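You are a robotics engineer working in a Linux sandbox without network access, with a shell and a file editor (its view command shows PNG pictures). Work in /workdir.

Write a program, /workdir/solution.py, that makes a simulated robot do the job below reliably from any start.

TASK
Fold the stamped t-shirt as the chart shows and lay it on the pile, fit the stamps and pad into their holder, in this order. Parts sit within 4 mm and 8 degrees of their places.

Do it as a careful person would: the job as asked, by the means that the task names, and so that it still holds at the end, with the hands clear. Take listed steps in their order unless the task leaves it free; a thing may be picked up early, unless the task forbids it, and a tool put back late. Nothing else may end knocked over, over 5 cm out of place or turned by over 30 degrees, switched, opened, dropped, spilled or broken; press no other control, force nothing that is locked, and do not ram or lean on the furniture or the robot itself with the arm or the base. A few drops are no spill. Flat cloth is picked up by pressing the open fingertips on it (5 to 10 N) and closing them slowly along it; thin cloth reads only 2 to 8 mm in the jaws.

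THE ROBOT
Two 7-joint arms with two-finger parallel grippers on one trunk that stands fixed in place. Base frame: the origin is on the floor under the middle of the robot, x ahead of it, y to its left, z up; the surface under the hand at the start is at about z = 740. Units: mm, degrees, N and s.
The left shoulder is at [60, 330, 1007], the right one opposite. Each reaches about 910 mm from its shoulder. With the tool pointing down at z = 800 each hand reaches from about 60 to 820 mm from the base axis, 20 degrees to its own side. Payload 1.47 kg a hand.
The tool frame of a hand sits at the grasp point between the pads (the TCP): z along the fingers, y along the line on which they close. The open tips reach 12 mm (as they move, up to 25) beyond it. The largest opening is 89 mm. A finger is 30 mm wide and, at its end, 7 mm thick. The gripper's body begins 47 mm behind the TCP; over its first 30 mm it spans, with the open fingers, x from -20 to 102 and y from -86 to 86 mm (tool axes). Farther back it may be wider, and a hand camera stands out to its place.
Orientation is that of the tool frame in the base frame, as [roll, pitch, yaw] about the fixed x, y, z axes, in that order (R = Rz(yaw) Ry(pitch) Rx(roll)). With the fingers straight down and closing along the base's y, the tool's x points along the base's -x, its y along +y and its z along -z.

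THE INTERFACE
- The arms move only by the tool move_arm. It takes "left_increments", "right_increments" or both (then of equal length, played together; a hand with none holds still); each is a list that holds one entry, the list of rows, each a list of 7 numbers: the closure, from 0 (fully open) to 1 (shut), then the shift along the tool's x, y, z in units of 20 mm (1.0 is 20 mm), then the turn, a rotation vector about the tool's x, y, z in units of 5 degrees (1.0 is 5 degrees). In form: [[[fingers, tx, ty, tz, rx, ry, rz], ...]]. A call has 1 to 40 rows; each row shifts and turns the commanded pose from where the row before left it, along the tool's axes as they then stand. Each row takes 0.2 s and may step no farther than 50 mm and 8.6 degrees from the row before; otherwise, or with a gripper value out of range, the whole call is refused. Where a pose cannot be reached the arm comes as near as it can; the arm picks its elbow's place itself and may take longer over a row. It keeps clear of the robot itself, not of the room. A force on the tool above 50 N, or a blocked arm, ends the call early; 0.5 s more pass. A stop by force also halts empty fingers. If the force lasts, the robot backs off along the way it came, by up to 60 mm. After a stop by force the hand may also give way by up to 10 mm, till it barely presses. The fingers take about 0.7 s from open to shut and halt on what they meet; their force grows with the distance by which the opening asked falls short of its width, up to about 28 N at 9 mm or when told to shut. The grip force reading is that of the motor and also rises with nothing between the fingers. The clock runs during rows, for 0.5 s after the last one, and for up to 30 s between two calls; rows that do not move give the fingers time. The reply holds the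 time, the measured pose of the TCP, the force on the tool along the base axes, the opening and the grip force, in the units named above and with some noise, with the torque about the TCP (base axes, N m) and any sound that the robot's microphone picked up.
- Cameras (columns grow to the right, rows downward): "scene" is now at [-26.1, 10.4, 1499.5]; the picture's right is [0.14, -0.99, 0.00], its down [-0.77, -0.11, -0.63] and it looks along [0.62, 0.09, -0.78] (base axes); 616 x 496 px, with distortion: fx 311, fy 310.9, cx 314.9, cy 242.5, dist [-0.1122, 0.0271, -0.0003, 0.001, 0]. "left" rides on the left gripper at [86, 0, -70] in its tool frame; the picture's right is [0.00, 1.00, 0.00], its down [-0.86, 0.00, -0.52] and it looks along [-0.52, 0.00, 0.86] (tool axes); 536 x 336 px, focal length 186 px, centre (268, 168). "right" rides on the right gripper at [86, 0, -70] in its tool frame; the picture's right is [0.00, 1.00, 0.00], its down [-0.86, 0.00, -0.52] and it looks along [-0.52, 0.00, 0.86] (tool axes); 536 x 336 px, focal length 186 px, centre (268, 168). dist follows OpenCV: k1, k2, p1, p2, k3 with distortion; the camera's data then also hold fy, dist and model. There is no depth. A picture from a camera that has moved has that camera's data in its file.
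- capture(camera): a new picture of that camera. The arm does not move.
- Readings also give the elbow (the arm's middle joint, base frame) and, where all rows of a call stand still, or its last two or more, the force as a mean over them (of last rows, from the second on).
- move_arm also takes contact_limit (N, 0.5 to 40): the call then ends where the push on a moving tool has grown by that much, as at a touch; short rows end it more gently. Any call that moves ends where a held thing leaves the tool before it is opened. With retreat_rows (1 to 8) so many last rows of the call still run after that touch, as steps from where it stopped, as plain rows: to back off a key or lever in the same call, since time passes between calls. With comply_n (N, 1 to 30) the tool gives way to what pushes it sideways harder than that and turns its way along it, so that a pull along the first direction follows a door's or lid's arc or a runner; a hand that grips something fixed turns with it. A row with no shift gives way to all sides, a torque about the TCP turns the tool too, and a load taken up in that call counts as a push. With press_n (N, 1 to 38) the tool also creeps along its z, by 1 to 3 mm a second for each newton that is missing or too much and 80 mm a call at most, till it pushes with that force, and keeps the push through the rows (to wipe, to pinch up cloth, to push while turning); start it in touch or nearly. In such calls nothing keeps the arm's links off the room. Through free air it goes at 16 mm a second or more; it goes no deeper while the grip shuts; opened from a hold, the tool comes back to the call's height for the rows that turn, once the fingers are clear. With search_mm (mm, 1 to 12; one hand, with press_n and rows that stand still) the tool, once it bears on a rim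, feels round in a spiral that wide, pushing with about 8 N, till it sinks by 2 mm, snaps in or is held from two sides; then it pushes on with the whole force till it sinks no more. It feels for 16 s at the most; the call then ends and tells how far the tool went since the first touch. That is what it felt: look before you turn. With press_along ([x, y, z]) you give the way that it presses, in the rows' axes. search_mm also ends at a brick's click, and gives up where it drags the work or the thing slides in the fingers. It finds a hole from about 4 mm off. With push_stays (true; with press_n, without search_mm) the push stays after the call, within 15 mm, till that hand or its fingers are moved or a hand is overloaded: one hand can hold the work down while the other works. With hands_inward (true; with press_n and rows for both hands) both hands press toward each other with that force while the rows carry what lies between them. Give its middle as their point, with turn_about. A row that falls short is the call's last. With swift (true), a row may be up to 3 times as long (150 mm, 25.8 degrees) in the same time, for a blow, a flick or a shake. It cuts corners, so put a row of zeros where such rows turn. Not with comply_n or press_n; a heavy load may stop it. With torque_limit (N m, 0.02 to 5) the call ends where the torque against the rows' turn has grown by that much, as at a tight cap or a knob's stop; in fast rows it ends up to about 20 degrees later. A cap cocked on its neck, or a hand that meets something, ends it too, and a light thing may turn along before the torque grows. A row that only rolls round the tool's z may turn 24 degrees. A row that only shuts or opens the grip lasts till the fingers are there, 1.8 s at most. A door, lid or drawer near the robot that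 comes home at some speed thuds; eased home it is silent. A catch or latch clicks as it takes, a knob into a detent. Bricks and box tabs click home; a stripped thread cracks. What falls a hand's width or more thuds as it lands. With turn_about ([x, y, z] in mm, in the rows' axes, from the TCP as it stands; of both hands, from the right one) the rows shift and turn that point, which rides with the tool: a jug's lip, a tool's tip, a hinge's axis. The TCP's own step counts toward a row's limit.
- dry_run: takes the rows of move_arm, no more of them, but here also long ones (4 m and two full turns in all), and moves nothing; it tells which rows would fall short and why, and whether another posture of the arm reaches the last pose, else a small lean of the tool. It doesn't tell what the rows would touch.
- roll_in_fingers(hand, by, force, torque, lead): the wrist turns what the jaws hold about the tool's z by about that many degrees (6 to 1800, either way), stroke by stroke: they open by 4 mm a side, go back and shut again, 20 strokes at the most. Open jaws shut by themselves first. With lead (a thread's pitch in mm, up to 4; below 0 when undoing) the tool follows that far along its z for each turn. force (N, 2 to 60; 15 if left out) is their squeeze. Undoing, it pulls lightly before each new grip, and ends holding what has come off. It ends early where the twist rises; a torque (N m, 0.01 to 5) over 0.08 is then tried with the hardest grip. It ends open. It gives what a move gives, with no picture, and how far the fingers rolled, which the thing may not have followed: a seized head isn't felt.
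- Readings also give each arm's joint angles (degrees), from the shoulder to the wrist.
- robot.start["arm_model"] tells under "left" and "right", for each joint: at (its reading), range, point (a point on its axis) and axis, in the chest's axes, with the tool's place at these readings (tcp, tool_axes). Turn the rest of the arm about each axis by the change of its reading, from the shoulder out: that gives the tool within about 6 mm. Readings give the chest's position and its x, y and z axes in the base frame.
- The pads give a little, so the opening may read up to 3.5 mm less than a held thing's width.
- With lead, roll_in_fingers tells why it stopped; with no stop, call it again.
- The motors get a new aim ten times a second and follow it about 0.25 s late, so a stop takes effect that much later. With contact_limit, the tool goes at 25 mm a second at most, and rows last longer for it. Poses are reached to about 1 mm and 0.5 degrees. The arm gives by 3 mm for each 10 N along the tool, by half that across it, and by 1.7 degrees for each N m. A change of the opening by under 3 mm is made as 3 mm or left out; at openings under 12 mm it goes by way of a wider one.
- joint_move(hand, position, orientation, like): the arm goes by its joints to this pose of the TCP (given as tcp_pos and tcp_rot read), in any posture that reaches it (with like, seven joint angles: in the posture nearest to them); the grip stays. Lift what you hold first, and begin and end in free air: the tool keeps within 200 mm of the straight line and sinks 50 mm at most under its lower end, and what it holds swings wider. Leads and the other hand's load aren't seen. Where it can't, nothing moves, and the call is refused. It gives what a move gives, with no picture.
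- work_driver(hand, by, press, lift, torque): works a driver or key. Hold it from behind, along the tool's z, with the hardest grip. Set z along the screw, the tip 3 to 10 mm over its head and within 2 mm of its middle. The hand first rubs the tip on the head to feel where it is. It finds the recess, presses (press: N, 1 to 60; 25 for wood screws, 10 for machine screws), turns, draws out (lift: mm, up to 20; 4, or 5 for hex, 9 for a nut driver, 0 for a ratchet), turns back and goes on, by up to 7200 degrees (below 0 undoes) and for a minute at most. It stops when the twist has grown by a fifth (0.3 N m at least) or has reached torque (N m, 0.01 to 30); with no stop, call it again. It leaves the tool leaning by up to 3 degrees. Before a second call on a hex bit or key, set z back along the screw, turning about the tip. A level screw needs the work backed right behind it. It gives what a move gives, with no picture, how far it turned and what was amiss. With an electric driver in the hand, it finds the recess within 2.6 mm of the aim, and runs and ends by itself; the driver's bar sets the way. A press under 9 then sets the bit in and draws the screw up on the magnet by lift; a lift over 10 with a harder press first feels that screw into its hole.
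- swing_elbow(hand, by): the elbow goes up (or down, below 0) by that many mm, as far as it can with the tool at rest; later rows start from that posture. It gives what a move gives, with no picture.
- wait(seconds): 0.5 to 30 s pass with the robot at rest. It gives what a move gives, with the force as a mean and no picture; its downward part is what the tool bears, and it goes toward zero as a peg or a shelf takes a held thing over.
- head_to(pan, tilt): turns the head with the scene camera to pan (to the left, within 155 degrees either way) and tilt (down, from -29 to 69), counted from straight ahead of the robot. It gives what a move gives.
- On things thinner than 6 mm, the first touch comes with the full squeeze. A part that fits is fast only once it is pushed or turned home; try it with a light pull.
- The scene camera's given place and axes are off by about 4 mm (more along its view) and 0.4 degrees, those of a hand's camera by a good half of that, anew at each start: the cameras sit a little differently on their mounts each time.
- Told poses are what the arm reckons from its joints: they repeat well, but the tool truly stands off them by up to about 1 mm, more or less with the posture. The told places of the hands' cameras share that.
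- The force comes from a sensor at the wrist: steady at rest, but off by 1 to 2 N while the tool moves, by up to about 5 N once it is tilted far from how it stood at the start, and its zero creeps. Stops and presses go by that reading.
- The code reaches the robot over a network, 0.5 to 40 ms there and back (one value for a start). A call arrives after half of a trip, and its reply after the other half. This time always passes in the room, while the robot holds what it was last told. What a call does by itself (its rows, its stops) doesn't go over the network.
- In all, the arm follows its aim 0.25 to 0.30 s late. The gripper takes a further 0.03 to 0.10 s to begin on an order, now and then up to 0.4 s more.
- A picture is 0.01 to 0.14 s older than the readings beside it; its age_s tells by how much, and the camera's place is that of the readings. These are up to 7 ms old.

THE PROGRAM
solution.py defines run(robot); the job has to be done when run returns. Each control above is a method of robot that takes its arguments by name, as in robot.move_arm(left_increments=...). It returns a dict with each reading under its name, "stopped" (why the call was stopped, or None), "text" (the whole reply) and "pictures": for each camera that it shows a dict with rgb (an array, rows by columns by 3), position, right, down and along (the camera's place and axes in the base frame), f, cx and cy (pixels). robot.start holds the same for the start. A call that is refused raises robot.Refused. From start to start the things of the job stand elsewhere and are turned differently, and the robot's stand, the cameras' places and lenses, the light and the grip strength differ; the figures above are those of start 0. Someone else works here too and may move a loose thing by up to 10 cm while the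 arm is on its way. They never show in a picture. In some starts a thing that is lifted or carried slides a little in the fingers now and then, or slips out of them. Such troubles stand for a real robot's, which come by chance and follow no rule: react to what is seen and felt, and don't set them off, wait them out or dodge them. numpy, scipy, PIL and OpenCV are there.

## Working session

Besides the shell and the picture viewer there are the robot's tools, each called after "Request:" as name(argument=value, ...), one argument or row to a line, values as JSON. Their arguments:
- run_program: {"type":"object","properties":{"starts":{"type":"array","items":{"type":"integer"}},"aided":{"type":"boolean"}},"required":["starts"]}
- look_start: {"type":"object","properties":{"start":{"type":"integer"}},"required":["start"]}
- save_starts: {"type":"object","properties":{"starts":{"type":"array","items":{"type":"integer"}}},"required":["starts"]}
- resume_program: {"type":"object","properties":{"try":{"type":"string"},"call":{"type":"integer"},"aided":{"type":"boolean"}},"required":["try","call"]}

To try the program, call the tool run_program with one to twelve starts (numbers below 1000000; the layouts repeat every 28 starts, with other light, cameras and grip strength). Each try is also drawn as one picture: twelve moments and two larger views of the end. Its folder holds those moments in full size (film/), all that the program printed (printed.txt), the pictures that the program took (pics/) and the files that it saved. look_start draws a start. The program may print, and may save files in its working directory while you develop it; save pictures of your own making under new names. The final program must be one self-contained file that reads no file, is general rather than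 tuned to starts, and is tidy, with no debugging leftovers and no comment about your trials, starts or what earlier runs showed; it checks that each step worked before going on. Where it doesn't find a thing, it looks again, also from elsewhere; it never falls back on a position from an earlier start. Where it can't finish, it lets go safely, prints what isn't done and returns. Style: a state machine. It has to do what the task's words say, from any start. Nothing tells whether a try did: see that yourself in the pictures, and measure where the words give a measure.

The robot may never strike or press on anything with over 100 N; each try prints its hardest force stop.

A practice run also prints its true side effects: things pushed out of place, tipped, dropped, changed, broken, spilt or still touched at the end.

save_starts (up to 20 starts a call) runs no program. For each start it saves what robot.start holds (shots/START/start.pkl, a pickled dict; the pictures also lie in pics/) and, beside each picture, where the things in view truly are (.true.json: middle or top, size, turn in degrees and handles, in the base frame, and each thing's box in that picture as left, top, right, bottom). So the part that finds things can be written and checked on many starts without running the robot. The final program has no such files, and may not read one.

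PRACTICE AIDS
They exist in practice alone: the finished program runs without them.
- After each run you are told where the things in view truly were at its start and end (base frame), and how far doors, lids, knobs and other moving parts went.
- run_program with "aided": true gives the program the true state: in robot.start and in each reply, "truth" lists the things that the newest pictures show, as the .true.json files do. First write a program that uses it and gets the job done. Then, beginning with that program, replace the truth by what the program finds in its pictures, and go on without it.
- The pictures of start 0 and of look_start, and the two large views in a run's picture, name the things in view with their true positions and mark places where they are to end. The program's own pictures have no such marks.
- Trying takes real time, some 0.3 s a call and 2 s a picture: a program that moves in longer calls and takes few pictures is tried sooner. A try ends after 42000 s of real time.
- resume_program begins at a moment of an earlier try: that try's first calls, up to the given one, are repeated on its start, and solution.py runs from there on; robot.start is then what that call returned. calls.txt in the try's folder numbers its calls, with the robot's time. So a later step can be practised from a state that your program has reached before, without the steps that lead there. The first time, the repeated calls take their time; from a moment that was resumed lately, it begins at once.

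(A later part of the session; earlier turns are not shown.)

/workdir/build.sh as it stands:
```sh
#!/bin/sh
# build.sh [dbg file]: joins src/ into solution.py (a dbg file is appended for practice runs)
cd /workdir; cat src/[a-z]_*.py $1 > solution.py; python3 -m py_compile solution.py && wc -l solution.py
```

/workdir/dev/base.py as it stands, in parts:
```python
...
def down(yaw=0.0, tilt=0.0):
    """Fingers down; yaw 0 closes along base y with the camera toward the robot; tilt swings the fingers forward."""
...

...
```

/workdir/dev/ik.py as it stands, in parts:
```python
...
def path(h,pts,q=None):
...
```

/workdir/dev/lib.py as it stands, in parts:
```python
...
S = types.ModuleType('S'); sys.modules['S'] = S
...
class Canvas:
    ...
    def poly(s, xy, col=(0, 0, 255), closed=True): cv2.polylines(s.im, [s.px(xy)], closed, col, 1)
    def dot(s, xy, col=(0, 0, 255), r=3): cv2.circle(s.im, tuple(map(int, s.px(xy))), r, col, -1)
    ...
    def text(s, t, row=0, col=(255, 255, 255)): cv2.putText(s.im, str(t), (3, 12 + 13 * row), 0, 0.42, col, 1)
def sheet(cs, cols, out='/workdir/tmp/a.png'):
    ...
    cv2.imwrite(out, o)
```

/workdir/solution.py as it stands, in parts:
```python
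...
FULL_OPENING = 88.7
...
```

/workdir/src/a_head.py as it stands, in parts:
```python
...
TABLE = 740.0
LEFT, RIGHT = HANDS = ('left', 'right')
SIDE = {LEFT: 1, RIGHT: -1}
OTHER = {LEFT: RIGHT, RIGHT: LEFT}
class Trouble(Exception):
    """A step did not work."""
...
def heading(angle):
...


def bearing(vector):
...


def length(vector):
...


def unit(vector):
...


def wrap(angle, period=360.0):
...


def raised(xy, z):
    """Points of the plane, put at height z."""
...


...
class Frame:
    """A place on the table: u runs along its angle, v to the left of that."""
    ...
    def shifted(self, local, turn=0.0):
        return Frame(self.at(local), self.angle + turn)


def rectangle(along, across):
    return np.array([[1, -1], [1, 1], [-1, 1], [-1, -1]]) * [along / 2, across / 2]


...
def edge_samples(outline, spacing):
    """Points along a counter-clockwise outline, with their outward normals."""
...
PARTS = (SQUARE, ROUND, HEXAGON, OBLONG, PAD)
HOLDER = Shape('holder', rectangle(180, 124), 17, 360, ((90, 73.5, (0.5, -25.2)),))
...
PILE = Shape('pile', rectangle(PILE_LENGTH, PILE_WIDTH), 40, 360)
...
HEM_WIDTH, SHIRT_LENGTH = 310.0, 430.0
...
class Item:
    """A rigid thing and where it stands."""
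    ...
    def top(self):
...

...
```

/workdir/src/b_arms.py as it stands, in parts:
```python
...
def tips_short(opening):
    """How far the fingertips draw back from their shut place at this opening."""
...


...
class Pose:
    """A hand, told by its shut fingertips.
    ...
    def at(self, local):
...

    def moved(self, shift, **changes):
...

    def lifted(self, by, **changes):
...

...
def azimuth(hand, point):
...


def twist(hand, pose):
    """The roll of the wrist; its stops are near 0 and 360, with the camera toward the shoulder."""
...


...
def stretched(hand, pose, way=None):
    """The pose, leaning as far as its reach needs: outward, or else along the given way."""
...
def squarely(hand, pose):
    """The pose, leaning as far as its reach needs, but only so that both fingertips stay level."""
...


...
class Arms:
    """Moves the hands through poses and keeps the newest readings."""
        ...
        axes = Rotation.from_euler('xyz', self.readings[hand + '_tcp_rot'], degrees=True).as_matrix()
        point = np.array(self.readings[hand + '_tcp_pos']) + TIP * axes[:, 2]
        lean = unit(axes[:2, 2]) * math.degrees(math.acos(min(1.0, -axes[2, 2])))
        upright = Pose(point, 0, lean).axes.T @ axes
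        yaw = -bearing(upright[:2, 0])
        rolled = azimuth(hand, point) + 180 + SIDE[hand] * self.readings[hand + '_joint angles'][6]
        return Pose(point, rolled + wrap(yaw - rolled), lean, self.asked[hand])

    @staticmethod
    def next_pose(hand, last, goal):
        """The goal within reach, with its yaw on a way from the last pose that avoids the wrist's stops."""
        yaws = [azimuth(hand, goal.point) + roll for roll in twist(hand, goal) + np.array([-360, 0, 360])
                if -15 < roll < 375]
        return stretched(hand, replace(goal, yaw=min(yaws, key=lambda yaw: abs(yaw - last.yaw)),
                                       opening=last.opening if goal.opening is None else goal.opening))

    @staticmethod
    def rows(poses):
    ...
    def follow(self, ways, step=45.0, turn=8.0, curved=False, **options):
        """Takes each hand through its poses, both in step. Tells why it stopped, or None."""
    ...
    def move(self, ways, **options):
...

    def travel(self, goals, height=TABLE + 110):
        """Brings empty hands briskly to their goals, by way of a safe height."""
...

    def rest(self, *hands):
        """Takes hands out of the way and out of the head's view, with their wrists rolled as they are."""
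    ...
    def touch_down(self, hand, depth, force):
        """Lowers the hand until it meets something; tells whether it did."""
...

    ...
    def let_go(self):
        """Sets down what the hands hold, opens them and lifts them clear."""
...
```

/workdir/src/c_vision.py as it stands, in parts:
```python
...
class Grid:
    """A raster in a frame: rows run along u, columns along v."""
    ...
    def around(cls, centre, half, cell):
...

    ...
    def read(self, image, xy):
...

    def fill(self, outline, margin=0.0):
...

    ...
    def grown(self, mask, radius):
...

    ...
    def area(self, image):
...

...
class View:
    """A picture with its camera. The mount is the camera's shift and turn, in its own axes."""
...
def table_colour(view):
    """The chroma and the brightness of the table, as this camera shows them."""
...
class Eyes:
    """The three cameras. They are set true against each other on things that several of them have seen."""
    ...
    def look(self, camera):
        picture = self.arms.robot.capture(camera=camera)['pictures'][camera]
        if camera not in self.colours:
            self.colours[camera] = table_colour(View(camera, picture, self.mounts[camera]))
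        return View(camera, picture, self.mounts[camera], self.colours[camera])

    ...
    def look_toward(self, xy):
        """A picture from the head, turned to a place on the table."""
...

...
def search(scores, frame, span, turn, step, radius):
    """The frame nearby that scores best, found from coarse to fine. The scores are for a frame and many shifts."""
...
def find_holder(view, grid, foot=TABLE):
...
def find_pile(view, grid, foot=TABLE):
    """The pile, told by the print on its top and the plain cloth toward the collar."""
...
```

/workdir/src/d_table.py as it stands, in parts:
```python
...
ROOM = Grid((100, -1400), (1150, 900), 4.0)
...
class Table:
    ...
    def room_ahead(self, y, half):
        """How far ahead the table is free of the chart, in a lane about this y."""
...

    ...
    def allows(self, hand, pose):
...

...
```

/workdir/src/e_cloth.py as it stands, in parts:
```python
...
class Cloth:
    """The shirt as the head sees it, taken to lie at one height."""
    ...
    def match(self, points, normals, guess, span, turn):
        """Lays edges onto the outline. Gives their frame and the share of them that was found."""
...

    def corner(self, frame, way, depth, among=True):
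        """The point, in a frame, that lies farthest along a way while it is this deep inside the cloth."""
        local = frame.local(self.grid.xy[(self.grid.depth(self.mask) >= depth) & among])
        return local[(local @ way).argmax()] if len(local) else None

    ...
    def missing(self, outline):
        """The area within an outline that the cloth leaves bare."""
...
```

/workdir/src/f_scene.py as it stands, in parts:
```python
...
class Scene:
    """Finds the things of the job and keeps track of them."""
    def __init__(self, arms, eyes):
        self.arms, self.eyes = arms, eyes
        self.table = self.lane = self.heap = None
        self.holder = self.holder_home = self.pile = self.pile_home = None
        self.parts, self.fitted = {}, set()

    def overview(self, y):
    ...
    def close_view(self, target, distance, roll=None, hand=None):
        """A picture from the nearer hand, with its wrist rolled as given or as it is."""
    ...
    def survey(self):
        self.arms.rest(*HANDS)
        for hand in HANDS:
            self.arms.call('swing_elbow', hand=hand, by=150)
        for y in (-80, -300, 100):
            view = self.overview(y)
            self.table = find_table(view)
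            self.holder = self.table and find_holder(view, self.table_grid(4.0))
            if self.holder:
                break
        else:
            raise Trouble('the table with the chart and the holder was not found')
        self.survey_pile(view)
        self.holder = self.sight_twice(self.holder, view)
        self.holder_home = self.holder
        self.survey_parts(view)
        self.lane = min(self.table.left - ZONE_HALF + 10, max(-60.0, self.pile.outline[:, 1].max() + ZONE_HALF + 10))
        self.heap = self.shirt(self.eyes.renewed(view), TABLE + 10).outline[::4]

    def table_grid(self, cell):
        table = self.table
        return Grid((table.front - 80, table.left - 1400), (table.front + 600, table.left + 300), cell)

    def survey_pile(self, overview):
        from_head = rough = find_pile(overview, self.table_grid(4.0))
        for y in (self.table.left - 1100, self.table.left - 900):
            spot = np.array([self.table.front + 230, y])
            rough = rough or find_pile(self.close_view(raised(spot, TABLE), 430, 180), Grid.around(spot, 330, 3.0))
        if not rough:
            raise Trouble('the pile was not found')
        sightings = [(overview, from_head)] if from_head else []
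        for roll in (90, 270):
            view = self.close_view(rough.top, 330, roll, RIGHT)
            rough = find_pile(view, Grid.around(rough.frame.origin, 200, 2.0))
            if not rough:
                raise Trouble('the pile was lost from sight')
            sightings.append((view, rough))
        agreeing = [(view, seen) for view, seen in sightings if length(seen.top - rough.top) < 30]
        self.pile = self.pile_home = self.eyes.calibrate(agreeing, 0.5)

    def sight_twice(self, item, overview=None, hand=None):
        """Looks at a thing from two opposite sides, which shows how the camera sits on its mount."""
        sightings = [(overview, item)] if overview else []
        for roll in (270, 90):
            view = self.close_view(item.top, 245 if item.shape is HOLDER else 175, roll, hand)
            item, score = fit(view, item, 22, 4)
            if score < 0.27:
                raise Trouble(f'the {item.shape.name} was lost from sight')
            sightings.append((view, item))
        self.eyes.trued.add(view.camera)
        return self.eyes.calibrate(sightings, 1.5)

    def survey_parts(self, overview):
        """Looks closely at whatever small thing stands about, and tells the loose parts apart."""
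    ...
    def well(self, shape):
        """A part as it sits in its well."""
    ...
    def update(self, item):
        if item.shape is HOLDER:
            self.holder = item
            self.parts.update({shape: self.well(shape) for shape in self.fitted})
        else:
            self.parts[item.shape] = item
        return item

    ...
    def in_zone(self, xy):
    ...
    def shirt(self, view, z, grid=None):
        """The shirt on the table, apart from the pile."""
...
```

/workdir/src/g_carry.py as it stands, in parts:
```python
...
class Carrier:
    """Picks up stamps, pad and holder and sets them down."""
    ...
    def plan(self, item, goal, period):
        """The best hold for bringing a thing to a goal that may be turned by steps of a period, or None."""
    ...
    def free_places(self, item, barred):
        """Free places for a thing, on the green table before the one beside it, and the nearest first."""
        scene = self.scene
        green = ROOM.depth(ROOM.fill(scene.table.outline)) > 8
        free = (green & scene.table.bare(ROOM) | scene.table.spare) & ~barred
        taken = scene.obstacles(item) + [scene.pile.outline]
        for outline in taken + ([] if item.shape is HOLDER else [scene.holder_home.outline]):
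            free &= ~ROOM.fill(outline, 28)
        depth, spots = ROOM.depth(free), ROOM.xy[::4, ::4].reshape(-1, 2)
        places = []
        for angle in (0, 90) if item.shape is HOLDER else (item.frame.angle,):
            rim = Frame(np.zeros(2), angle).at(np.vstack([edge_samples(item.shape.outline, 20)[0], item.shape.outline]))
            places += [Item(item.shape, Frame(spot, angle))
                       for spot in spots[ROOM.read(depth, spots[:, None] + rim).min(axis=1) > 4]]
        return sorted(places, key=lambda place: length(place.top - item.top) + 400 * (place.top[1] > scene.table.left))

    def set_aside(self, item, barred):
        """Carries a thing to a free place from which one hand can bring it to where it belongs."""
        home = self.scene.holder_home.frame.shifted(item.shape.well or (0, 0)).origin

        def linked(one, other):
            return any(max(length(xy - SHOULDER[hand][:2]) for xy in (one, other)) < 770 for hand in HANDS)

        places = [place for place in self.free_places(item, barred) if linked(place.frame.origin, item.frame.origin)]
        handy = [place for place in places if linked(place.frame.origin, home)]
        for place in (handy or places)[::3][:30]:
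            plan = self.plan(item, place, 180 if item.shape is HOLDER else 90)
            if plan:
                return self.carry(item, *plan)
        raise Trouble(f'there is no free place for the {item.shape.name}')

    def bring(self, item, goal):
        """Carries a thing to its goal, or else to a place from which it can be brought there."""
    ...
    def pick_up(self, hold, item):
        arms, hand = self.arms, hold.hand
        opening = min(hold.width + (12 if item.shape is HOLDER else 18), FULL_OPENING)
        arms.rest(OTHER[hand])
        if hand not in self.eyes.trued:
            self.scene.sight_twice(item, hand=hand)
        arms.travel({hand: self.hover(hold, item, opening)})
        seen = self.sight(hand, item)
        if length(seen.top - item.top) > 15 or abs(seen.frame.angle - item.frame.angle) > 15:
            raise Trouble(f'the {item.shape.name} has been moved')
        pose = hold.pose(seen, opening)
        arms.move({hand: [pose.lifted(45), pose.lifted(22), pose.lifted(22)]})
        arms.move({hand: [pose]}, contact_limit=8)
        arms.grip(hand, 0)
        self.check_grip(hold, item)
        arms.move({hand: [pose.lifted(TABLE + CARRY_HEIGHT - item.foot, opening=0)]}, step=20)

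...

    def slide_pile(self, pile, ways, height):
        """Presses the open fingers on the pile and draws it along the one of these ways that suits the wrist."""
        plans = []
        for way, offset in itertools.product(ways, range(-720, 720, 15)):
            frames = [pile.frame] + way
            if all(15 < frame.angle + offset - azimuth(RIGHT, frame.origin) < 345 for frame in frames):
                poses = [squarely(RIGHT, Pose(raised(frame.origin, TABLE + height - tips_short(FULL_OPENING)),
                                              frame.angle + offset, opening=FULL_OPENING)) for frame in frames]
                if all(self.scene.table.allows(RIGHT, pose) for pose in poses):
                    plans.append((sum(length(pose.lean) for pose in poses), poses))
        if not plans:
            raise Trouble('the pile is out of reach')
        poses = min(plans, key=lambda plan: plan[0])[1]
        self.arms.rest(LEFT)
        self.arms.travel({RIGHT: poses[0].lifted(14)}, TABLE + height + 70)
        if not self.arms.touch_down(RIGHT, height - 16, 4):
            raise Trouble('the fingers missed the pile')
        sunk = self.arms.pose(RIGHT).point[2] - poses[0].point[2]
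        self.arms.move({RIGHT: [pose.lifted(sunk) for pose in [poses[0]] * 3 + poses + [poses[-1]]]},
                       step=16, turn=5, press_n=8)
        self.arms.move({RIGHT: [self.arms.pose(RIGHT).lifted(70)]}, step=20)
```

View /workdir/start0/pics/000_scene.png

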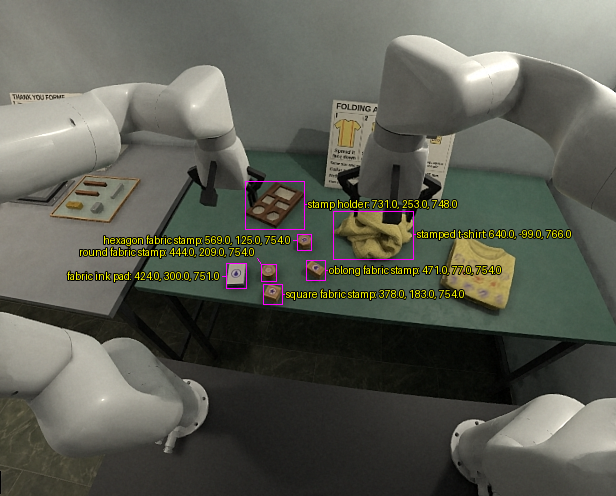

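```bash
cd /workdir; cat > src/h_fold.py <<'EOF'
# ---------------------------------------------------------------- handling the shirt

FOLD_LINE = 91.0
PINCH_DEPTH = 20.0
SLEEVE_SPAN = 415.0
ACROSS = {hand: 90.0 * SIDE[hand] for hand in HANDS}


@dataclass(frozen=True)
class Pinch:
    """One finger stays on a point while the other sweeps up to it from a way. With no way, both close on it."""
    point: np.ndarray
    yaw: float
    way: np.ndarray = field(default_factory=lambda: np.zeros(2))
    opening: float = 40.0
    lean: np.ndarray = field(default_factory=lambda: np.zeros(2))

    def pose(self, hand, height, share=1.0):
        opening = self.opening * share
        point = raised(self.point + self.way * max(opening, 4) / 2, TABLE + height - tips_short(self.opening))
        return squarely(hand, Pose(point, self.yaw, self.lean, opening))

    def turned_over(self, way, radius, height, steps):
        """The poses that turn the pinched flap over, about a line that lies this far along a way."""
        return [Pose(raised(self.point + way * radius * (1 - math.cos(angle)),
                            TABLE + 4 + 0.8 * radius * math.sin(angle) + height * angle / math.pi), self.yaw, self.lean)
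                for angle in np.linspace(0, math.pi, steps + 1)[1:]]


class Folder:
    """Spreads the shirt in the lane, folds it and lays it on the pile."""

    def __init__(self, arms, eyes, scene):
        self.arms, self.eyes, self.scene = arms, eyes, scene
        self.hem = self.packet = None
        self.length = SHIRT_LENGTH

    @property
    def room(self):
        return self.scene.table.room_ahead(self.scene.lane, ZONE_HALF)

    def look(self, height=5):
        return self.scene.shirt(self.scene.overview(self.scene.lane), TABLE + height)

    def look_closely(self, xy, height, half):
        view = self.scene.close_view(raised(xy, TABLE + height), 2 * half, hand=RIGHT)
        return self.scene.shirt(view, TABLE + height, Grid.around(xy, half, 2.0))

    def pinch(self, pinches, height=10, force=7):
        arms = self.arms
        arms.rest(*(hand for hand in HANDS if hand not in pinches and arms.asked[hand] > 0))
        arms.travel({hand: pinch.pose(hand, height + 60) for hand, pinch in pinches.items()})
        arms.move({hand: [pinch.pose(hand, height)] for hand, pinch in pinches.items()})
        arms.move({hand: [pinch.pose(hand, height, share) for share in (1, 1, 1, 1, 0.8, 0.6, 0.4, 0.2, 0, 0)]
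                   for hand, pinch in pinches.items()}, press_n=force)
        if min(arms.opening(hand) for hand in pinches) < 1.2:
            raise Trouble('a pinch missed the cloth')

    def release(self, hands, way, opening=30):
        """Opens so that the finger over the trailing cloth stays still, and lifts the hands off slowly."""
        ways = {hand: [self.arms.pose(hand).moved(raised(way * opening * share / 2, 0), opening=opening * share)
                       for share in (0.4, 0.7, 1, 1)] for hand in hands}
        self.arms.move({hand: way + [way[-1].lifted(50)] for hand, way in ways.items()}, step=17)

    def abreast(self, half, places):
        """Takes both hands, side by side over the lane, through places (x, height)."""
        self.arms.move({hand: [Pose(np.array([x, self.scene.lane + SIDE[hand] * half, TABLE + height]), ACROSS[hand])
                               for x, height in places] for hand in HANDS}, step=40)

    def pinch_sleeve(self):
        """Takes the end that juts out of the heap with the right hand."""
        rough = max(self.look(30).tips(), key=lambda tip: tip.point @ heading(-40))
        tips = self.look_closely(rough.inset(20), 25, 130).tips()
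        tip = min(tips, key=lambda tip: length(tip.point - rough.point), default=rough)
        if length(tip.point - rough.point) > 45:
            raise Trouble('the shirt has been moved')
        pinches = [Pinch(tip.inset(22), bearing(tip.way) + 25 + turn, opening=45)
                   for turn in (0, 180, -20, 160, 20, 200, -45, 135, 45, 225, 90, 270)]
        pinches = [pinch for pinch in pinches if self.scene.table.allows(RIGHT, pinch.pose(RIGHT, 0))]
        if not pinches:
            raise Trouble('the sleeve is out of reach')
        self.pinch({RIGHT: pinches[0]}, height=14)
        self.scene.heap = None

    def trail(self):
        """Hangs the shirt from the right hand and trails it over the table. Gives the tip that trails last."""
        x, lane, start = self.scene.table.front + 170, self.scene.lane, self.arms.pose(RIGHT)
        self.arms.move({RIGHT: [start.moved([-20, 0, 130]), Pose(np.array([x, lane + 100, TABLE + 470]), -70)]})
        self.arms.move({RIGHT: [Pose(np.array([x, lane - 180, TABLE + 250]), -90)]}, step=35)
        tips = self.scene.shirt(self.eyes.look_toward(np.array([500.0, lane])), TABLE + 8).tips()
        return max(tips, key=lambda tip: tip.point @ heading(85), default=None)

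    def open_out(self):
        """Hangs the shirt between both hands by its sleeves and lays it down."""
        self.pinch_sleeve()
        tip = self.trail()
        if not tip:
            raise Trouble('the second sleeve was not found')
        self.pinch({LEFT: Pinch(tip.inset(12), ACROSS[LEFT], opening=45)})
        end = min(self.room - 70, self.scene.table.front + 390)
        start = max(end - 390, 280)
        self.arms.move({LEFT: [self.arms.pose(LEFT).lifted(130)], RIGHT: [self.arms.pose(RIGHT).lifted(30)]})
        self.abreast(SLEEVE_SPAN / 2, [(start + 20, 406), (start, 336), (end, 16)])
        self.release(HANDS, heading(0))

    def hem_pinch(self, cloth, side):
        near = self.hem.local(cloth.grid.xy)[..., 0] < 90
        return self.hem.at(cloth.corner(self.hem, (-1, side), PINCH_DEPTH, near))

    def flatten(self, cloth):
        """Hangs the shirt from the corners of its hem and lays it along the lane, with the hem near."""
        hem, front = self.hem, self.scene.table.front
        self.pinch({hand: Pinch(self.hem_pinch(cloth, SIDE[hand]) + 5 * hem.u, hem.angle + ACROSS[hand], -hem.u)
                    for hand in HANDS})
        near = np.clip(self.room - SHIRT_LENGTH - 25, front - 12, front + 8)
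        far = min(near + 425, self.room - 15, 760)
        self.abreast(HEM_WIDTH / 2 - PINCH_DEPTH, [(front + 170, 160), (min(front + 330, far), 450), (far, 450),
                                                   (far, 400), (near + 40, 20), (near + 25, 12)])
        self.release(HANDS, heading(180))
        self.hem = Frame(np.array([near, self.scene.lane]))

    def lies_flat(self, cloth):
        """Whether the whole body lies open along the lane. Notes how long it is."""
        along, across = self.hem.local(cloth.points).T
        self.length = np.percentile(along[np.abs(across) < FOLD_LINE], 99.5)
        body = self.hem.shifted((195, 0)).at(rectangle(370, HEM_WIDTH - 40))
        return (cloth.missing(body) < 2500 and abs(self.length - SHIRT_LENGTH) < 25 and abs(self.hem.angle) < 15
                and abs(self.hem.origin[1] - self.scene.lane) < 50)

    def fold_side(self, cloth, hand):
        """Folds in what lies beyond the fold line on one hand's side. Tells whether there was anything."""
        hem, side, pinches = self.hem, SIDE[hand], {}
        along, across = np.moveaxis(hem.local(cloth.grid.xy), -1, 0)
        beyond = side * across > FOLD_LINE
        for name, among, toward, yaw in ((hand, along > 240, 0.5, 0), (OTHER[hand], along < 120, -1, 180)):
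            corner = cloth.corner(hem, (toward, side), PINCH_DEPTH, beyond & among)
            if corner is not None:
                pinches[name] = Pinch(hem.at(corner + [0, -5 * side]), hem.angle + yaw, side * hem.v)
        if pinches:
            self.pinch(pinches)
            self.arms.move({name: pinch.turned_over(-pinch.way, side * hem.local(pinch.point)[1] - FOLD_LINE, 10, 8)
                            for name, pinch in pinches.items()})
            self.release(pinches, -side * hem.v)
        return bool(pinches)

    def edge_pinches(self, frame, way, opening, lean):
        """Both hands side by side on an edge of the folded shirt, with their cameras turned outward."""
        return {hand: Pinch(frame.at((0, 66 * SIDE[hand])), frame.angle - ACROSS[hand], way, opening,
                            -lean * SIDE[hand] * frame.v) for hand in HANDS}

    def fold_hem(self):
        """Draws the strip clear of the chart, then brings its hem up to the collar."""
        hem = self.hem
        pinches = self.edge_pinches(hem.shifted((22, 0)), -hem.u, 40, 12)
        self.pinch(pinches, height=15)
        collar = hem.at((self.length, 0))[0]
        drag = np.clip(collar - min(640, self.room - 80), 0, hem.origin[0] - 110)
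        pinches = {hand: replace(pinch, point=pinch.point - drag * hem.u) for hand, pinch in pinches.items()}
        self.arms.move({hand: [pinch.pose(hand, 14, 0)] + pinch.turned_over(hem.u, (self.length - 72) / 2, 18, 12)
                        for hand, pinch in pinches.items()}, step=40)
        self.release(HANDS, hem.u)
        self.packet = hem.shifted((0.75 * self.length - drag, 0))

    def measure(self, cloth, guess):
        """The frame of a folded shirt near a guess, and its length and width."""
        frame, _ = cloth.match(*edge_samples(PILE.outline, 12), guess, 45, 12)
        local = frame.local(cloth.outline)
        sizes, middle = [], []
        for along, across in (local.T, local.T[::-1]):
            rim = along[np.abs(across) < 75]
            low, high = np.median(rim[rim < 0]), np.median(rim[rim > 0])
            sizes.append(high - low)
            middle.append((high + low) / 2)
        return frame.shifted(middle), np.array(sizes)

    def stack(self, packet_length):
        """Lifts the folded shirt by its collar edge and turns it over onto the pile, like a page."""
        packet, pile, inset = self.packet, self.scene.pile.frame, 35
        hanging = packet_length - inset
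        pinches = self.edge_pinches(packet.shifted((packet_length / 2 - inset, 0)), packet.u, 58, 7)
        self.pinch(pinches, height=22, force=10)

        def sweep(frame, places, **options):
            self.arms.move({hand: [Pose(raised(frame.at((along, 66 * SIDE[hand])), TABLE + height),
                                        frame.angle - ACROSS[hand], -7 * SIDE[hand] * frame.v)
                                   for along, height in places] for hand in HANDS}, **options)

        quarter = np.linspace(0, math.pi / 2, 7)
        clear = PILE.height + hanging + 35
        spine = packet.shifted((-packet_length / 2, 0))
        sweep(spine, [(hanging * math.cos(angle), 8 + hanging * math.sin(angle)) for angle in quarter[1:]]
              + [(0, clear)])
        spine = Frame(pile.at((-packet_length / 2, 0)), pile.angle + 180)
        sweep(spine, [(15, clear)] * 3, step=25)
        sweep(spine, [(15 - (hanging + 15) * math.sin(angle), PILE.height + 14 + (hanging - 15) * math.cos(angle)
                       * (1 - 0.2 * math.sin(2 * angle))) for angle in quarter], step=30)
        self.release(HANDS, pile.u, 40)


EOF
cat > src/i_job.py <<'EOF'
# ---------------------------------------------------------------- the job

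class State(Enum):
    SURVEY = 'find the things of the job'
    CLEAR = 'clear the work zone'
    OPEN_OUT = 'open the shirt out'
    FLATTEN = 'spread the shirt face down'
    FOLD_SIDES = 'fold the sides and sleeves in'
    FOLD_HEM = 'fold the hem up to the collar'
    FETCH_PILE = 'draw the pile up'
    STACK = 'lay the shirt on the pile'
    RETURN_PILE = 'put the pile back'
    RETURN_HOLDER = 'put the holder back'
    FIT = 'fit the stamps and the pad'
    DONE = 'nothing'


# How often a state may be entered, and where to go on from it after that.
LIMITS = {
    State.SURVEY: (3, State.DONE),
    State.CLEAR: (14, State.RETURN_HOLDER),
    State.OPEN_OUT: (4, State.RETURN_HOLDER),
    State.FLATTEN: (8, State.RETURN_HOLDER),
    State.FOLD_SIDES: (10, State.RETURN_HOLDER),
    State.FOLD_HEM: (4, State.RETURN_HOLDER),
    State.FETCH_PILE: (6, State.RETURN_PILE),
    State.STACK: (3, State.RETURN_PILE),
    State.RETURN_PILE: (7, State.RETURN_HOLDER),
    State.RETURN_HOLDER: (6, State.FIT),
    State.FIT: (18, State.DONE),
}


class Job:
    """The state machine. Each state looks first, does one step if one is needed and names the next state."""

    def __init__(self, robot):
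        self.arms = Arms(robot)
        self.eyes = Eyes(self.arms)
        self.scene = Scene(self.arms, self.eyes)
        self.carrier = Carrier(self.arms, self.eyes, self.scene)
        self.folder = Folder(self.arms, self.eyes, self.scene)
        self.visits = dict.fromkeys(State, 0)
        self.undone = []
        self.unsure = self.stacked = False
        self.sides = [HEM_WIDTH / 2, -HEM_WIDTH / 2]

    def run(self, state=State.SURVEY):
        while state is not State.DONE:
            self.visits[state] += 1
            limit, following = LIMITS[state]
            if self.visits[state] > limit:
                self.undone.append(state.value)
                state = following
                continue
            try:
                state = getattr(self, state.name.lower())()
            except Trouble as trouble:
                print(f'Trying to {state.value}: {trouble}')
                self.unsure = True
                self.arms.let_go()
        self.arms.rest(*HANDS)
        print('Not done: ' + ', '.join(self.undone) if self.undone else 'Done.')

    def survey(self):
        self.scene.survey()
        self.unsure = False
        return State.CLEAR

    def recheck(self):
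        """Looks for the holder and the loose parts again after something went wrong."""
        if self.unsure:
            self.scene.survey_again()
            self.unsure = False

    def by_turns(self, things, state):
        """The things in an order that changes, so that one that fails does not hold up the others."""
        return things[self.visits[state] % len(things)]

    def clear(self):
        self.recheck()
        scene = self.scene
        things = [item for item in (*scene.parts.values(), scene.holder) if scene.in_zone(item.outline).any()]
        if not things:
            return State.OPEN_OUT
        self.carrier.set_aside(self.by_turns(things, State.CLEAR), ROOM.grown(scene.in_zone(ROOM.xy), 8))
        return State.CLEAR

    def open_out(self):
        self.folder.hem = None
        self.folder.open_out()
        return State.FLATTEN

    def flatten(self):
        folder = self.folder
        cloth = folder.look()
        laid = folder.hem and cloth.hem(folder.hem)
        folder.hem = laid or cloth.hem()
        if not folder.hem or abs(wrap(folder.hem.angle)) > 50:
            return State.OPEN_OUT
        if laid and folder.lies_flat(cloth):
            self.sides = [HEM_WIDTH / 2, -HEM_WIDTH / 2]
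            return State.FOLD_SIDES
        folder.flatten(cloth)
        return State.FLATTEN

    def fold_sides(self):
        folder = self.folder
        cloth = folder.look()
        folder.hem = cloth.hem(folder.hem, self.sides) or folder.hem
        for index, hand in enumerate(HANDS):
            if folder.fold_side(cloth, hand):
                self.sides[index] = SIDE[hand] * FOLD_LINE
                return State.FOLD_SIDES
        return State.FOLD_HEM

    def fold_hem(self):
        self.folder.fold_hem()
        return State.FETCH_PILE

    def fetch_pile(self):
        scene = self.scene
        station = Frame(np.array([max(scene.table.front + 135, 380), self.folder.packet.origin[1] - 270]), 180)
        pile = scene.sight_pile()
        if length(pile.origin - station.origin) < 35 and abs(wrap(pile.angle - station.angle)) < 12:
            return State.STACK
        self.carrier.slide_pile(station, station.origin, PILE.height)
        return State.FETCH_PILE

    def stack(self):
        folder = self.folder
        folder.packet, size = folder.measure(folder.look_closely(folder.packet.origin, 20, 175), folder.packet)
        folder.stack(size[0])
        self.stacked = True
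        return State.RETURN_PILE

    def return_pile(self):
        scene, home = self.scene, self.scene.pile_home.frame
        pile = scene.sight_pile(self.stacked)
        if length(pile.origin - home.origin) < 12 and abs(wrap(pile.angle - home.angle)) < 5:
            return State.RETURN_HOLDER
        self.carrier.slide_pile(home, pile.origin, PILE.height + 30 * self.stacked)
        return State.RETURN_PILE

    def return_holder(self):
        self.recheck()
        holder, home = self.scene.holder, self.scene.holder_home
        if length(holder.top - home.top) < 15 and abs(wrap(holder.frame.angle - home.frame.angle)) < 8:
            return State.FIT
        self.carrier.bring(holder, home)
        return State.RETURN_HOLDER

    def fit(self):
        scene = self.scene
        self.unsure |= len(scene.parts) < len(PARTS)
        self.recheck()
        loose = [item for shape, item in scene.parts.items() if shape not in scene.fitted]
        if loose:
            item = self.by_turns(loose, State.FIT)
            self.carrier.bring(item, scene.well(item.shape))
        return State.DONE if len(scene.fitted) == len(PARTS) else State.FIT


def run(robot):
    Job(robot).run()
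EOF
python3 - <<'EOF'
import re
p='/workdir/src/b_arms.py'; s=open(p).read()
old=s[s.index('        yaws = [azimuth(hand, goal.point) + roll'):s.index('    @staticmethod\n    def rows')]
new='''        facing, slack = azimuth(hand, goal.point), 15 if last.opening else 100
        rolls = [roll for roll in twist(hand, goal) + np.array([-360, 0, 360]) if -slack < roll < 360 + slack]
        roll = np.clip(min(rolls, key=lambda roll: abs(facing + roll - last.yaw)), 6, 354)
        return stretched(hand, replace(goal, yaw=facing + roll,
                                       opening=last.opening if goal.opening is None else goal.opening))

'''
open(p,'w').write(s.replace(old,new))
p='/workdir/src/c_vision.py'; s=open(p).read()
s=s.replace("""        if camera not in self.colours:
            self.colours[camera] = table_colour(View(camera, picture, self.mounts[camera]))
""","")
open(p,'w').write(s)
EOF
cat tmp/pick.py tmp/t5.py; ls runs; sed -n 1,30p runs/008_start18/log.txt | cut -c1-200
```

```text
import sys,glob
run,tags=sys.argv[1],sys.argv[2].split(',')
for s in sys.argv[3].split(','):
    d=f'runs/{run}_start{s}'
    L=[l.split()[0] for l in open(d+'/log.txt') if not l.startswith(' ')]
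    P=[p for p in sorted(glob.glob(d+'/pics/*.png')) if '/000_' not in p]
    for t,p in zip(L,P):
        if t in tags: print(p)
import sys,subprocess,re; sys.path.insert(0,'dev')
from lib import *
tag=sys.argv[1]; cs=[]
for n in (18,46,74,102,130,158,186,214,242,270,298,326):
    L=[l for l in open(f'runs/008_start{n}/log.txt') if l.startswith(tag+' ')]
    fs=subprocess.check_output(['python3','tmp/pick.py','008',tag,str(n)]).decode().split()
    for f,l in list(zip(fs,L))[-1:]:
        oc=np.array(eval(re.search(r'\| (\[.*?\]\]) n',l).group(1)))
        g=S.Grid(*eval(sys.argv[2]),2.0); v=view(f); c=S.Cloth(v,g,745,g.xy[...,1]>-440); k=Canvas(v,g,745,float(sys.argv[3])); k.text(f'{n} {c.printed:.0f} {g.area(c.mask):.0f}')
        for p,col in zip(oc,((255,0,0),(255,255,0),(0,0,255),(0,0,255))): k.dot(p[:2],col)
        for t in c.tips(): k.poly([t.point,t.point+30*t.way],(255,0,255)); cv2.putText(k.im,'%.2f'%t.bulk,tuple(map(int,k.px(t.point+45*t.way+[0,15]))),0,0.4,(255,255,255),1)
        cs.append(k)
sheet(cs,4)
002_start1
004_start1
005_start1
007_start102
007_start18
007_start46
007_start74
008_start102
008_start130
008_start158
008_start18
008_start186
008_start214
008_start242
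008_start270
008_start298
008_start326
008_start46
008_start74
009_start18
010_start18
010_start46
010_start74
011_start28
011_start31
011_start32
011_start35
011_start36
011_start40
011_start41
011_start45
011_start48
011_start52
rope t18.6 real828 l[400, 150, 950] o44.7 F-0.1 r[479, -328, 1021] o8.1 F-0.1 | [[476, -309, 742], [443, -68, 742], [508, -42, 748], [479, -320, 998]] n[489.0, -269.0, 781.0] top1024.0 open0.23 c[[402
both t26.6 real1151 l[328, 48, 1167] o3.1 F-0.5 r[330, -366, 1170] o8.1 F-0.5 | [[316, -373, 889], [292, -87, 823], [329, 45, 1151], [330, -357, 1147]] n[369.0, -177.0, 1031.0] top1173.0 open0.22 c[[3
laid t36.3 real1383 l[380, 229, 900] o40.0 F0.1 r[379, -559, 900] o39.5 F0.1 | [[443, -378, 742], [391, -84, 749], [718, 39, 742], [693, -365, 752]] n[652.0, -169.0, 742.0] top781.0 open0.69 c[[387, -
hem t42.0 real1508 l[418, -100, 765] o3.6 F6.6 r[462, -356, 767] o4.4 F7.3 | [[464, -372, 742], [409, -83, 754], [718, 39, 742], [693, -365, 752]] n[652.0, -169.0, 742.0] top781.0 open0.65 c[[412, -67
hang t45.5 real1629 l[730, -15, 1203] o3.6 F0.1 r[734, -296, 1207] o3.9 F-0.2 | [[746, -308, 1183], [733, -1, 1186], [750, 18, 854], [783, -332, 870]] n[796.0, -143.0, 798.0] top1205.0 open0.18 c[[739
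flat t54.4 real1798 l[379, 230, 901] o40.3 F0.3 r[380, -560, 900] o40.0 F-0.1 | [[319, -308, 742], [313, 0, 751], [609, 19, 741], [610, -318, 743]] n[727.0, -154.0, 743.0] top773.0 open0.88 c[[313, 0,
  L 411 sleeves [(173, 293), (-164, 294)]
side-grip t62.9 real1933 l[594, -6, 768] o4.7 F6.8 r[335, -21, 767] o3.1 F7.2 | [[315, -307, 742], [316, -20, 751], [606, 2, 742], [610, -318, 743]] n[727.0, -154.0, 742.0] top769.0 open0.86 c[[311, -
side-held t65.9 real2063 l[588, -120, 774] o4.4 F2.4 r[331, -106, 775] o3.1 F1.2 | [[316, -309, 742], [311, -105, 759], [600, -111, 749], [610, -318, 743]] n[726.0, -154.0, 742.0] top785.0 open0.7 c[[
side t71.2 real2137 l[379, 230, 901] o29.6 F-0.4 r[379, -560, 902] o30.4 F-0.5 | [[318, -310, 742], [311, -123, 753], [602, -107, 767], [610, -318, 742]] n[726.0, -150.0, 742.0] top781.0 open0.71 c[[3
side-grip t79.7 real2265 l[340, -289, 765] o2.9 F5.5 r[595, -293, 768] o6.5 F7.1 | [[320, -293, 741], [311, -128, 752], [602, -110, 767], [616, -294, 745]] n[726.0, -150.0, 742.0] top781.0 open0.67 c[
side-held t82.6 real2385 l[338, -202, 774] o2.9 F0.9 r[590, -197, 775] o6.5 F2.0 | [[318, -203, 749], [311, -127, 751], [602, -109, 767], [610, -198, 752]] n[726.0, -150.0, 742.0] top790.0 open0.51 c[
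side t88.5 real2453 l[380, 230, 901] o29.6 F0.2 r[380, -561, 900] o30.4 F-0.2 | [[315, -208, 753], [311, -127, 751], [602, -110, 767], [608, -202, 755]] n[726.0, -150.0, 742.0] top792.0 open0.52 c[[30
half-grip t97.6 real2558 l[340, -88, 768] o5.2 F6.0 r[340, -222, 771] o6.0 F8.5 | [[338, -207, 759], [326, -123, 764], [601, -110, 767], [608, -202, 755]] n[726.0, -150.0, 742.0] top792.0 open0.48 c[[
half-held t100.8 real2683 l[706, -77, 781] o5.2 F1.3 r[710, -227, 784] o5.2 F0.8 | [[709, -213, 773], [696, -116, 781], [620, -111, 765], [612, -203, 754]] n[728.0, -150.0, 742.0] top787.0 open0.24 c[
half t107.0 real2756 l[381, 231, 899] o29.9 F-0.1 r[381, -561, 900] o29.9 F-0.1 | [[755, -209, 743], [759, -125, 742], [617, -112, 764], [611, -202, 754]] n[726.0, -150.0, 742.0] top779.0 open0.27 c[[
carry-grip t115.0 real2900 l[381, 231, 899] o29.9 F-0.1 r[701, -153, 770] o3.1 F5.4 | [[753, -194, 742], [753, -135, 742], [622, -112, 763], [613, -201, 754]] n[717.0, -152.0, 741.0] top779.0 open0.25
carry-hang t119.1 real3027 l[381, 231, 899] o29.9 F0.0 r[508, -154, 1036] o3.1 F-0.3 | [[560, -141, 904], [525, -159, 915], [583, -109, 773], [576, -195, 765]] n[684.0, -147.0, 742.0] top1033.0 open0.
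carry-over t124.5 real3237 l[381, 231, 899] o29.9 F0.1 r[425, -619, 1033] o3.1 F-0.4 | [[434, -653, 904], [441, -607, 919], [405, -460, 791], [463, -492, 794]] n[456.0, -387.0, 742.0] top1030.0 open0.
carry-down t127.9 real3380 l[381, 231, 899] o29.9 F0.0 r[590, -529, 822] o3.1 F0.0 | [[530, -607, 824], [521, -588, 802], [395, -459, 778], [458, -488, 792]] n[453.0, -388.0, 742.0] top846.0 open0.25 
done t129.9 real3447 l[381, 231, 899] o29.9 F-0.1 r[590, -529, 992] o44.7 F0.2 | [[525, -616, 817], [516, -593, 803], [394, -460, 777], [457, -488, 792]] n[453.0, -388.0, 742.0] top842.0 open0.26 c[[3
end t132.7 real3465 l[381, 231, 899] o29.9 F-0.3 r[301, -649, 1000] o44.7 F0.0 | [[525, -616, 817], [516, -593, 803], [394, -460, 777], [457, -488, 792]] n[453.0, -388.0, 742.0] top842.0 open0.26 c[[3
```

```bash
cd /workdir; python3 - <<'EOF'
def sub(p, old, new):
    p='/workdir/src/'+p; s=open(p).read(); assert s.count(old)==1,(p,old,s.count(old)); open(p,'w').write(s.replace(old,new))
def cut(p, a, b):
    s=open('/workdir/src/'+p).read(); i=s.index(a); return s[i:s.index(b,i)] if b else s[i:]
m=cut('h_fold.py','    def measure(','    def stack(')
sub('h_fold.py',m,'')
sub('e_cloth.py','    def corner(','''    def packet(self, guess):
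        """The frame of a folded shirt near a guess, and its length and width."""
        frame, _ = self.match(*edge_samples(PILE.outline, 12), guess, 45, 12)
        local = frame.local(self.outline)
        rims = [along[np.abs(across) < 75] for along, across in (local.T, local.T[::-1])]
        if any(not (rim < 0).any() or not (rim > 0).any() for rim in rims):
            raise Trouble('the folded shirt is not in sight')
        low, high = np.array([(np.median(rim[rim < 0]), np.median(rim[rim > 0])) for rim in rims]).T
        return frame.shifted((low + high) / 2), high - low

    def corner(''')
sub('i_job.py','folder.measure(folder.look_closely(folder.packet.origin, 20, 175), folder.packet)','folder.look_closely(folder.packet.origin, 20, 175).packet(folder.packet)')
sub('f_scene.py','''        self.holder = self.holder_home = self.pile = self.pile_home = None
        self.parts, self.fitted = {}, set()
''','''        self.holder = self.pile = None
        self.parts, self.fitted, self.homes = {}, set(), {}
''')
sub('f_scene.py','''        self.holder_home = self.holder
''','')
sub('f_scene.py','self.pile = self.pile_home = self.eyes','self.pile = self.eyes')
sub('f_scene.py','    def table_grid(','''    def survey_again(self):
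        view = self.overview(self.lane)
        try:
            self.update(self.sight_twice(self.holder))
        except Trouble:
            self.update(self.sight_twice(find_holder(view, self.table_grid(4.0)) or self.holder))
        self.survey_parts(view)

    def table_grid(''')
sub('f_scene.py','    def sight_twice(','''    def sight_pile(self, covered):
        """Finds the pile near its last place: by its print, or by its outline once the shirt lies on it."""
        view = self.close_view(self.pile.top, 340, hand=RIGHT)
        grid = Grid.around(self.pile.frame.origin, 200, 2.0)
        if covered:
            cloth = Cloth(view, grid, TABLE + PILE.height, grid.fill(self.pile.outline, 70))
            self.pile = replace(self.pile, frame=cloth.packet(self.pile.frame)[0])
        elif seen := find_pile(view, grid):
            self.pile = seen
        else:
            self.survey_pile(self.overview(self.pile.top[1]))
        return self.pile

    def home(self, item):
        """Where the holder or the pile stood before the robot moved it."""
        return self.homes.get(item.shape, item)

    def sight_twice(''')
sub('g_carry.py','[scene.holder_home.outline]','[scene.home(scene.holder).outline]')
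sub('g_carry.py','self.scene.holder_home.frame','self.scene.home(self.scene.holder).frame')
sub('g_carry.py','''        pose = hold.pose(seen, opening)
''','''        if item.shape is HOLDER:
            self.scene.homes.setdefault(HOLDER, seen)
        pose = hold.pose(seen, opening)
''')
sub('g_carry.py',cut('g_carry.py','    def slide_pile(',None),'''    def pile_stroke(self, goal, early, height):
        """The poses that slide the pile to a goal, turning it early or late on the way and as far as the wrist can."""
        start, plans = self.scene.pile.frame, []
        shortest = wrap(goal.angle - start.angle)
        end = goal.origin + 6 * unit(goal.origin - start.origin)
        for turn, share, roll in itertools.product(
                (shortest, shortest - math.copysign(360, shortest)), (1, 0.5, 0), range(15, 350, 15)):
            yaws = azimuth(RIGHT, start.origin) + roll + share * turn * np.array([0, early, 1])
            points = raised([start.origin, (start.origin + end) / 2, end], TABLE + height - tips_short(FULL_OPENING))
            if all(12 < yaw - azimuth(RIGHT, point) < 348 for point, yaw in zip(points, yaws)):
                poses = [squarely(RIGHT, Pose(point, yaw, opening=FULL_OPENING)) for point, yaw in zip(points, yaws)]
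                if all(self.scene.table.allows(RIGHT, pose) and pose.lean @ heading(pose.yaw) < 20 for pose in poses):
                    cost = 3 * abs(wrap(shortest - share * turn)) + abs(share * turn) + 0.05 * abs(roll - 180)
                    plans.append((cost + sum(length(pose.lean) for pose in poses), poses))
        if not plans:
            raise Trouble('the pile is out of reach')
        return min(plans, key=lambda plan: plan[0])[1]

    def slide_pile(self, goal, early, height):
        """Presses the open fingers on the pile and draws it toward a goal."""
        arms, scene = self.arms, self.scene
        poses = self.pile_stroke(goal, early, height)
        scene.homes.setdefault(PILE, scene.pile)
        arms.rest(LEFT)
        arms.travel({RIGHT: poses[0].lifted(14)}, TABLE + height + 70)
        if not arms.touch_down(RIGHT, height - 14, 4):
            raise Trouble('the fingers missed the pile')
        sunk = arms.pose(RIGHT).point[2] - poses[0].point[2]
        arms.follow({RIGHT: [pose.lifted(sunk) for pose in [poses[0]] * 3 + poses + [poses[-1]]]},
                    step=18, turn=6, press_n=8)
        reached = arms.pose(RIGHT)
        scene.pile = Item(PILE, Frame(reached.point[:2], scene.pile.frame.angle + reached.yaw - poses[0].yaw))
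        arms.move({RIGHT: [reached.lifted(70)]}, step=20)


''')
sub('i_job.py',cut('i_job.py','        pile = scene.sight_pile()','    def stack('),'''        if scene.sight_pile(False).frame.near(station, 35, 12):
            return State.STACK
        self.carrier.slide_pile(station, False, PILE.height)
        return State.FETCH_PILE

''')
sub('i_job.py',cut('i_job.py','    def return_pile(','    def fit('),'''    def return_pile(self):
        scene = self.scene
        if PILE not in scene.homes or scene.sight_pile(self.stacked).frame.near(scene.homes[PILE].frame, 14, 6):
            return State.RETURN_HOLDER
        self.carrier.slide_pile(scene.homes[PILE].frame, True, PILE.height + 30 * self.stacked)
        return State.RETURN_PILE

    def return_holder(self):
        self.recheck()
        holder = self.scene.holder
        if holder.frame.near(self.scene.home(holder).frame, 15, 8):
            return State.FIT
        self.carrier.bring(holder, self.scene.home(holder))
        return State.RETURN_HOLDER

''')
sub('a_head.py','''        return Frame(self.at(local), self.angle + turn)
''','''        return Frame(self.at(local), self.angle + turn)

    def near(self, other, distance, turn):
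        return length(self.origin - other.origin) < distance and abs(wrap(self.angle - other.angle)) < turn
''')
sub('g_carry.py','if length(seen.top - item.top) > 15 or abs(seen.frame.angle - item.frame.angle) > 15:','if not seen.frame.near(item.frame, 15, 15):')
EOF
./build.sh
cat > tmp/t7.py <<'EOF'
import sys,subprocess,re; sys.path.insert(0,'dev')
from lib import *
tag=sys.argv[1]; cs=[]
for n in (18,46,74,102,130,158,186,214,242,270,298,326):
    L=[l for l in open(f'runs/008_start{n}/log.txt') if l.startswith(tag+' ')]
    fs=subprocess.check_output(['python3','tmp/pick.py','008',tag,str(n)]).decode().split()
    for f,l in list(zip(fs,L))[-1:]:
        oc=np.array(eval(re.search(r'\| (\[.*?\]\]) n',l).group(1)))
        g=S.Grid((260,-470),(830,130),2.5); v=view(f); c=S.Cloth(v,g,745,g.xy[...,1]>-440); k=Canvas(v,g,745,1.4)
        for p,col in zip(oc,((255,0,0),(255,255,0),(0,0,255),(0,0,255))): k.dot(p[:2],col)
        t0=time.time(); h=c.hem(S.Frame(np.array([310,-160.])) if tag!='laid' else None, (155,-155) if tag!='side' else (91,-91)); t0=time.time()-t0
        k.text(f'{n} pr{c.printed:.0f} a{g.area(c.mask):.0f} {t0:.2f}s')
        if h:
            k.poly(h.at([(220,155),(0,155),(0,-155),(220,-155)]),(255,0,255),False)
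            al,ac=h.local(c.points).T; Ln=np.percentile(al[np.abs(ac)<91],99.5)
            k.text(f'L{Ln:.0f} miss{c.missing(h.shifted((195,0)).at(S.rectangle(370,270))):.0f} ang{h.angle:.0f}',1)
            al,ac=np.moveaxis(h.local(g.xy),-1,0)
            for s in (1,-1):
                for among,tw in ((al>240,.5),(al<120,-1)):
                    p=c.corner(h,(tw,s),20,(s*ac>91)&among)
                    if p is not None: k.dot(h.at(p),(0,255,0))
        cs.append(k)
sheet(cs,4)
EOF
python3 tmp/t7.py laid && cp tmp/a.png tmp/b.png && python3 tmp/t7.py flat
```

```text
1574 solution.py
```

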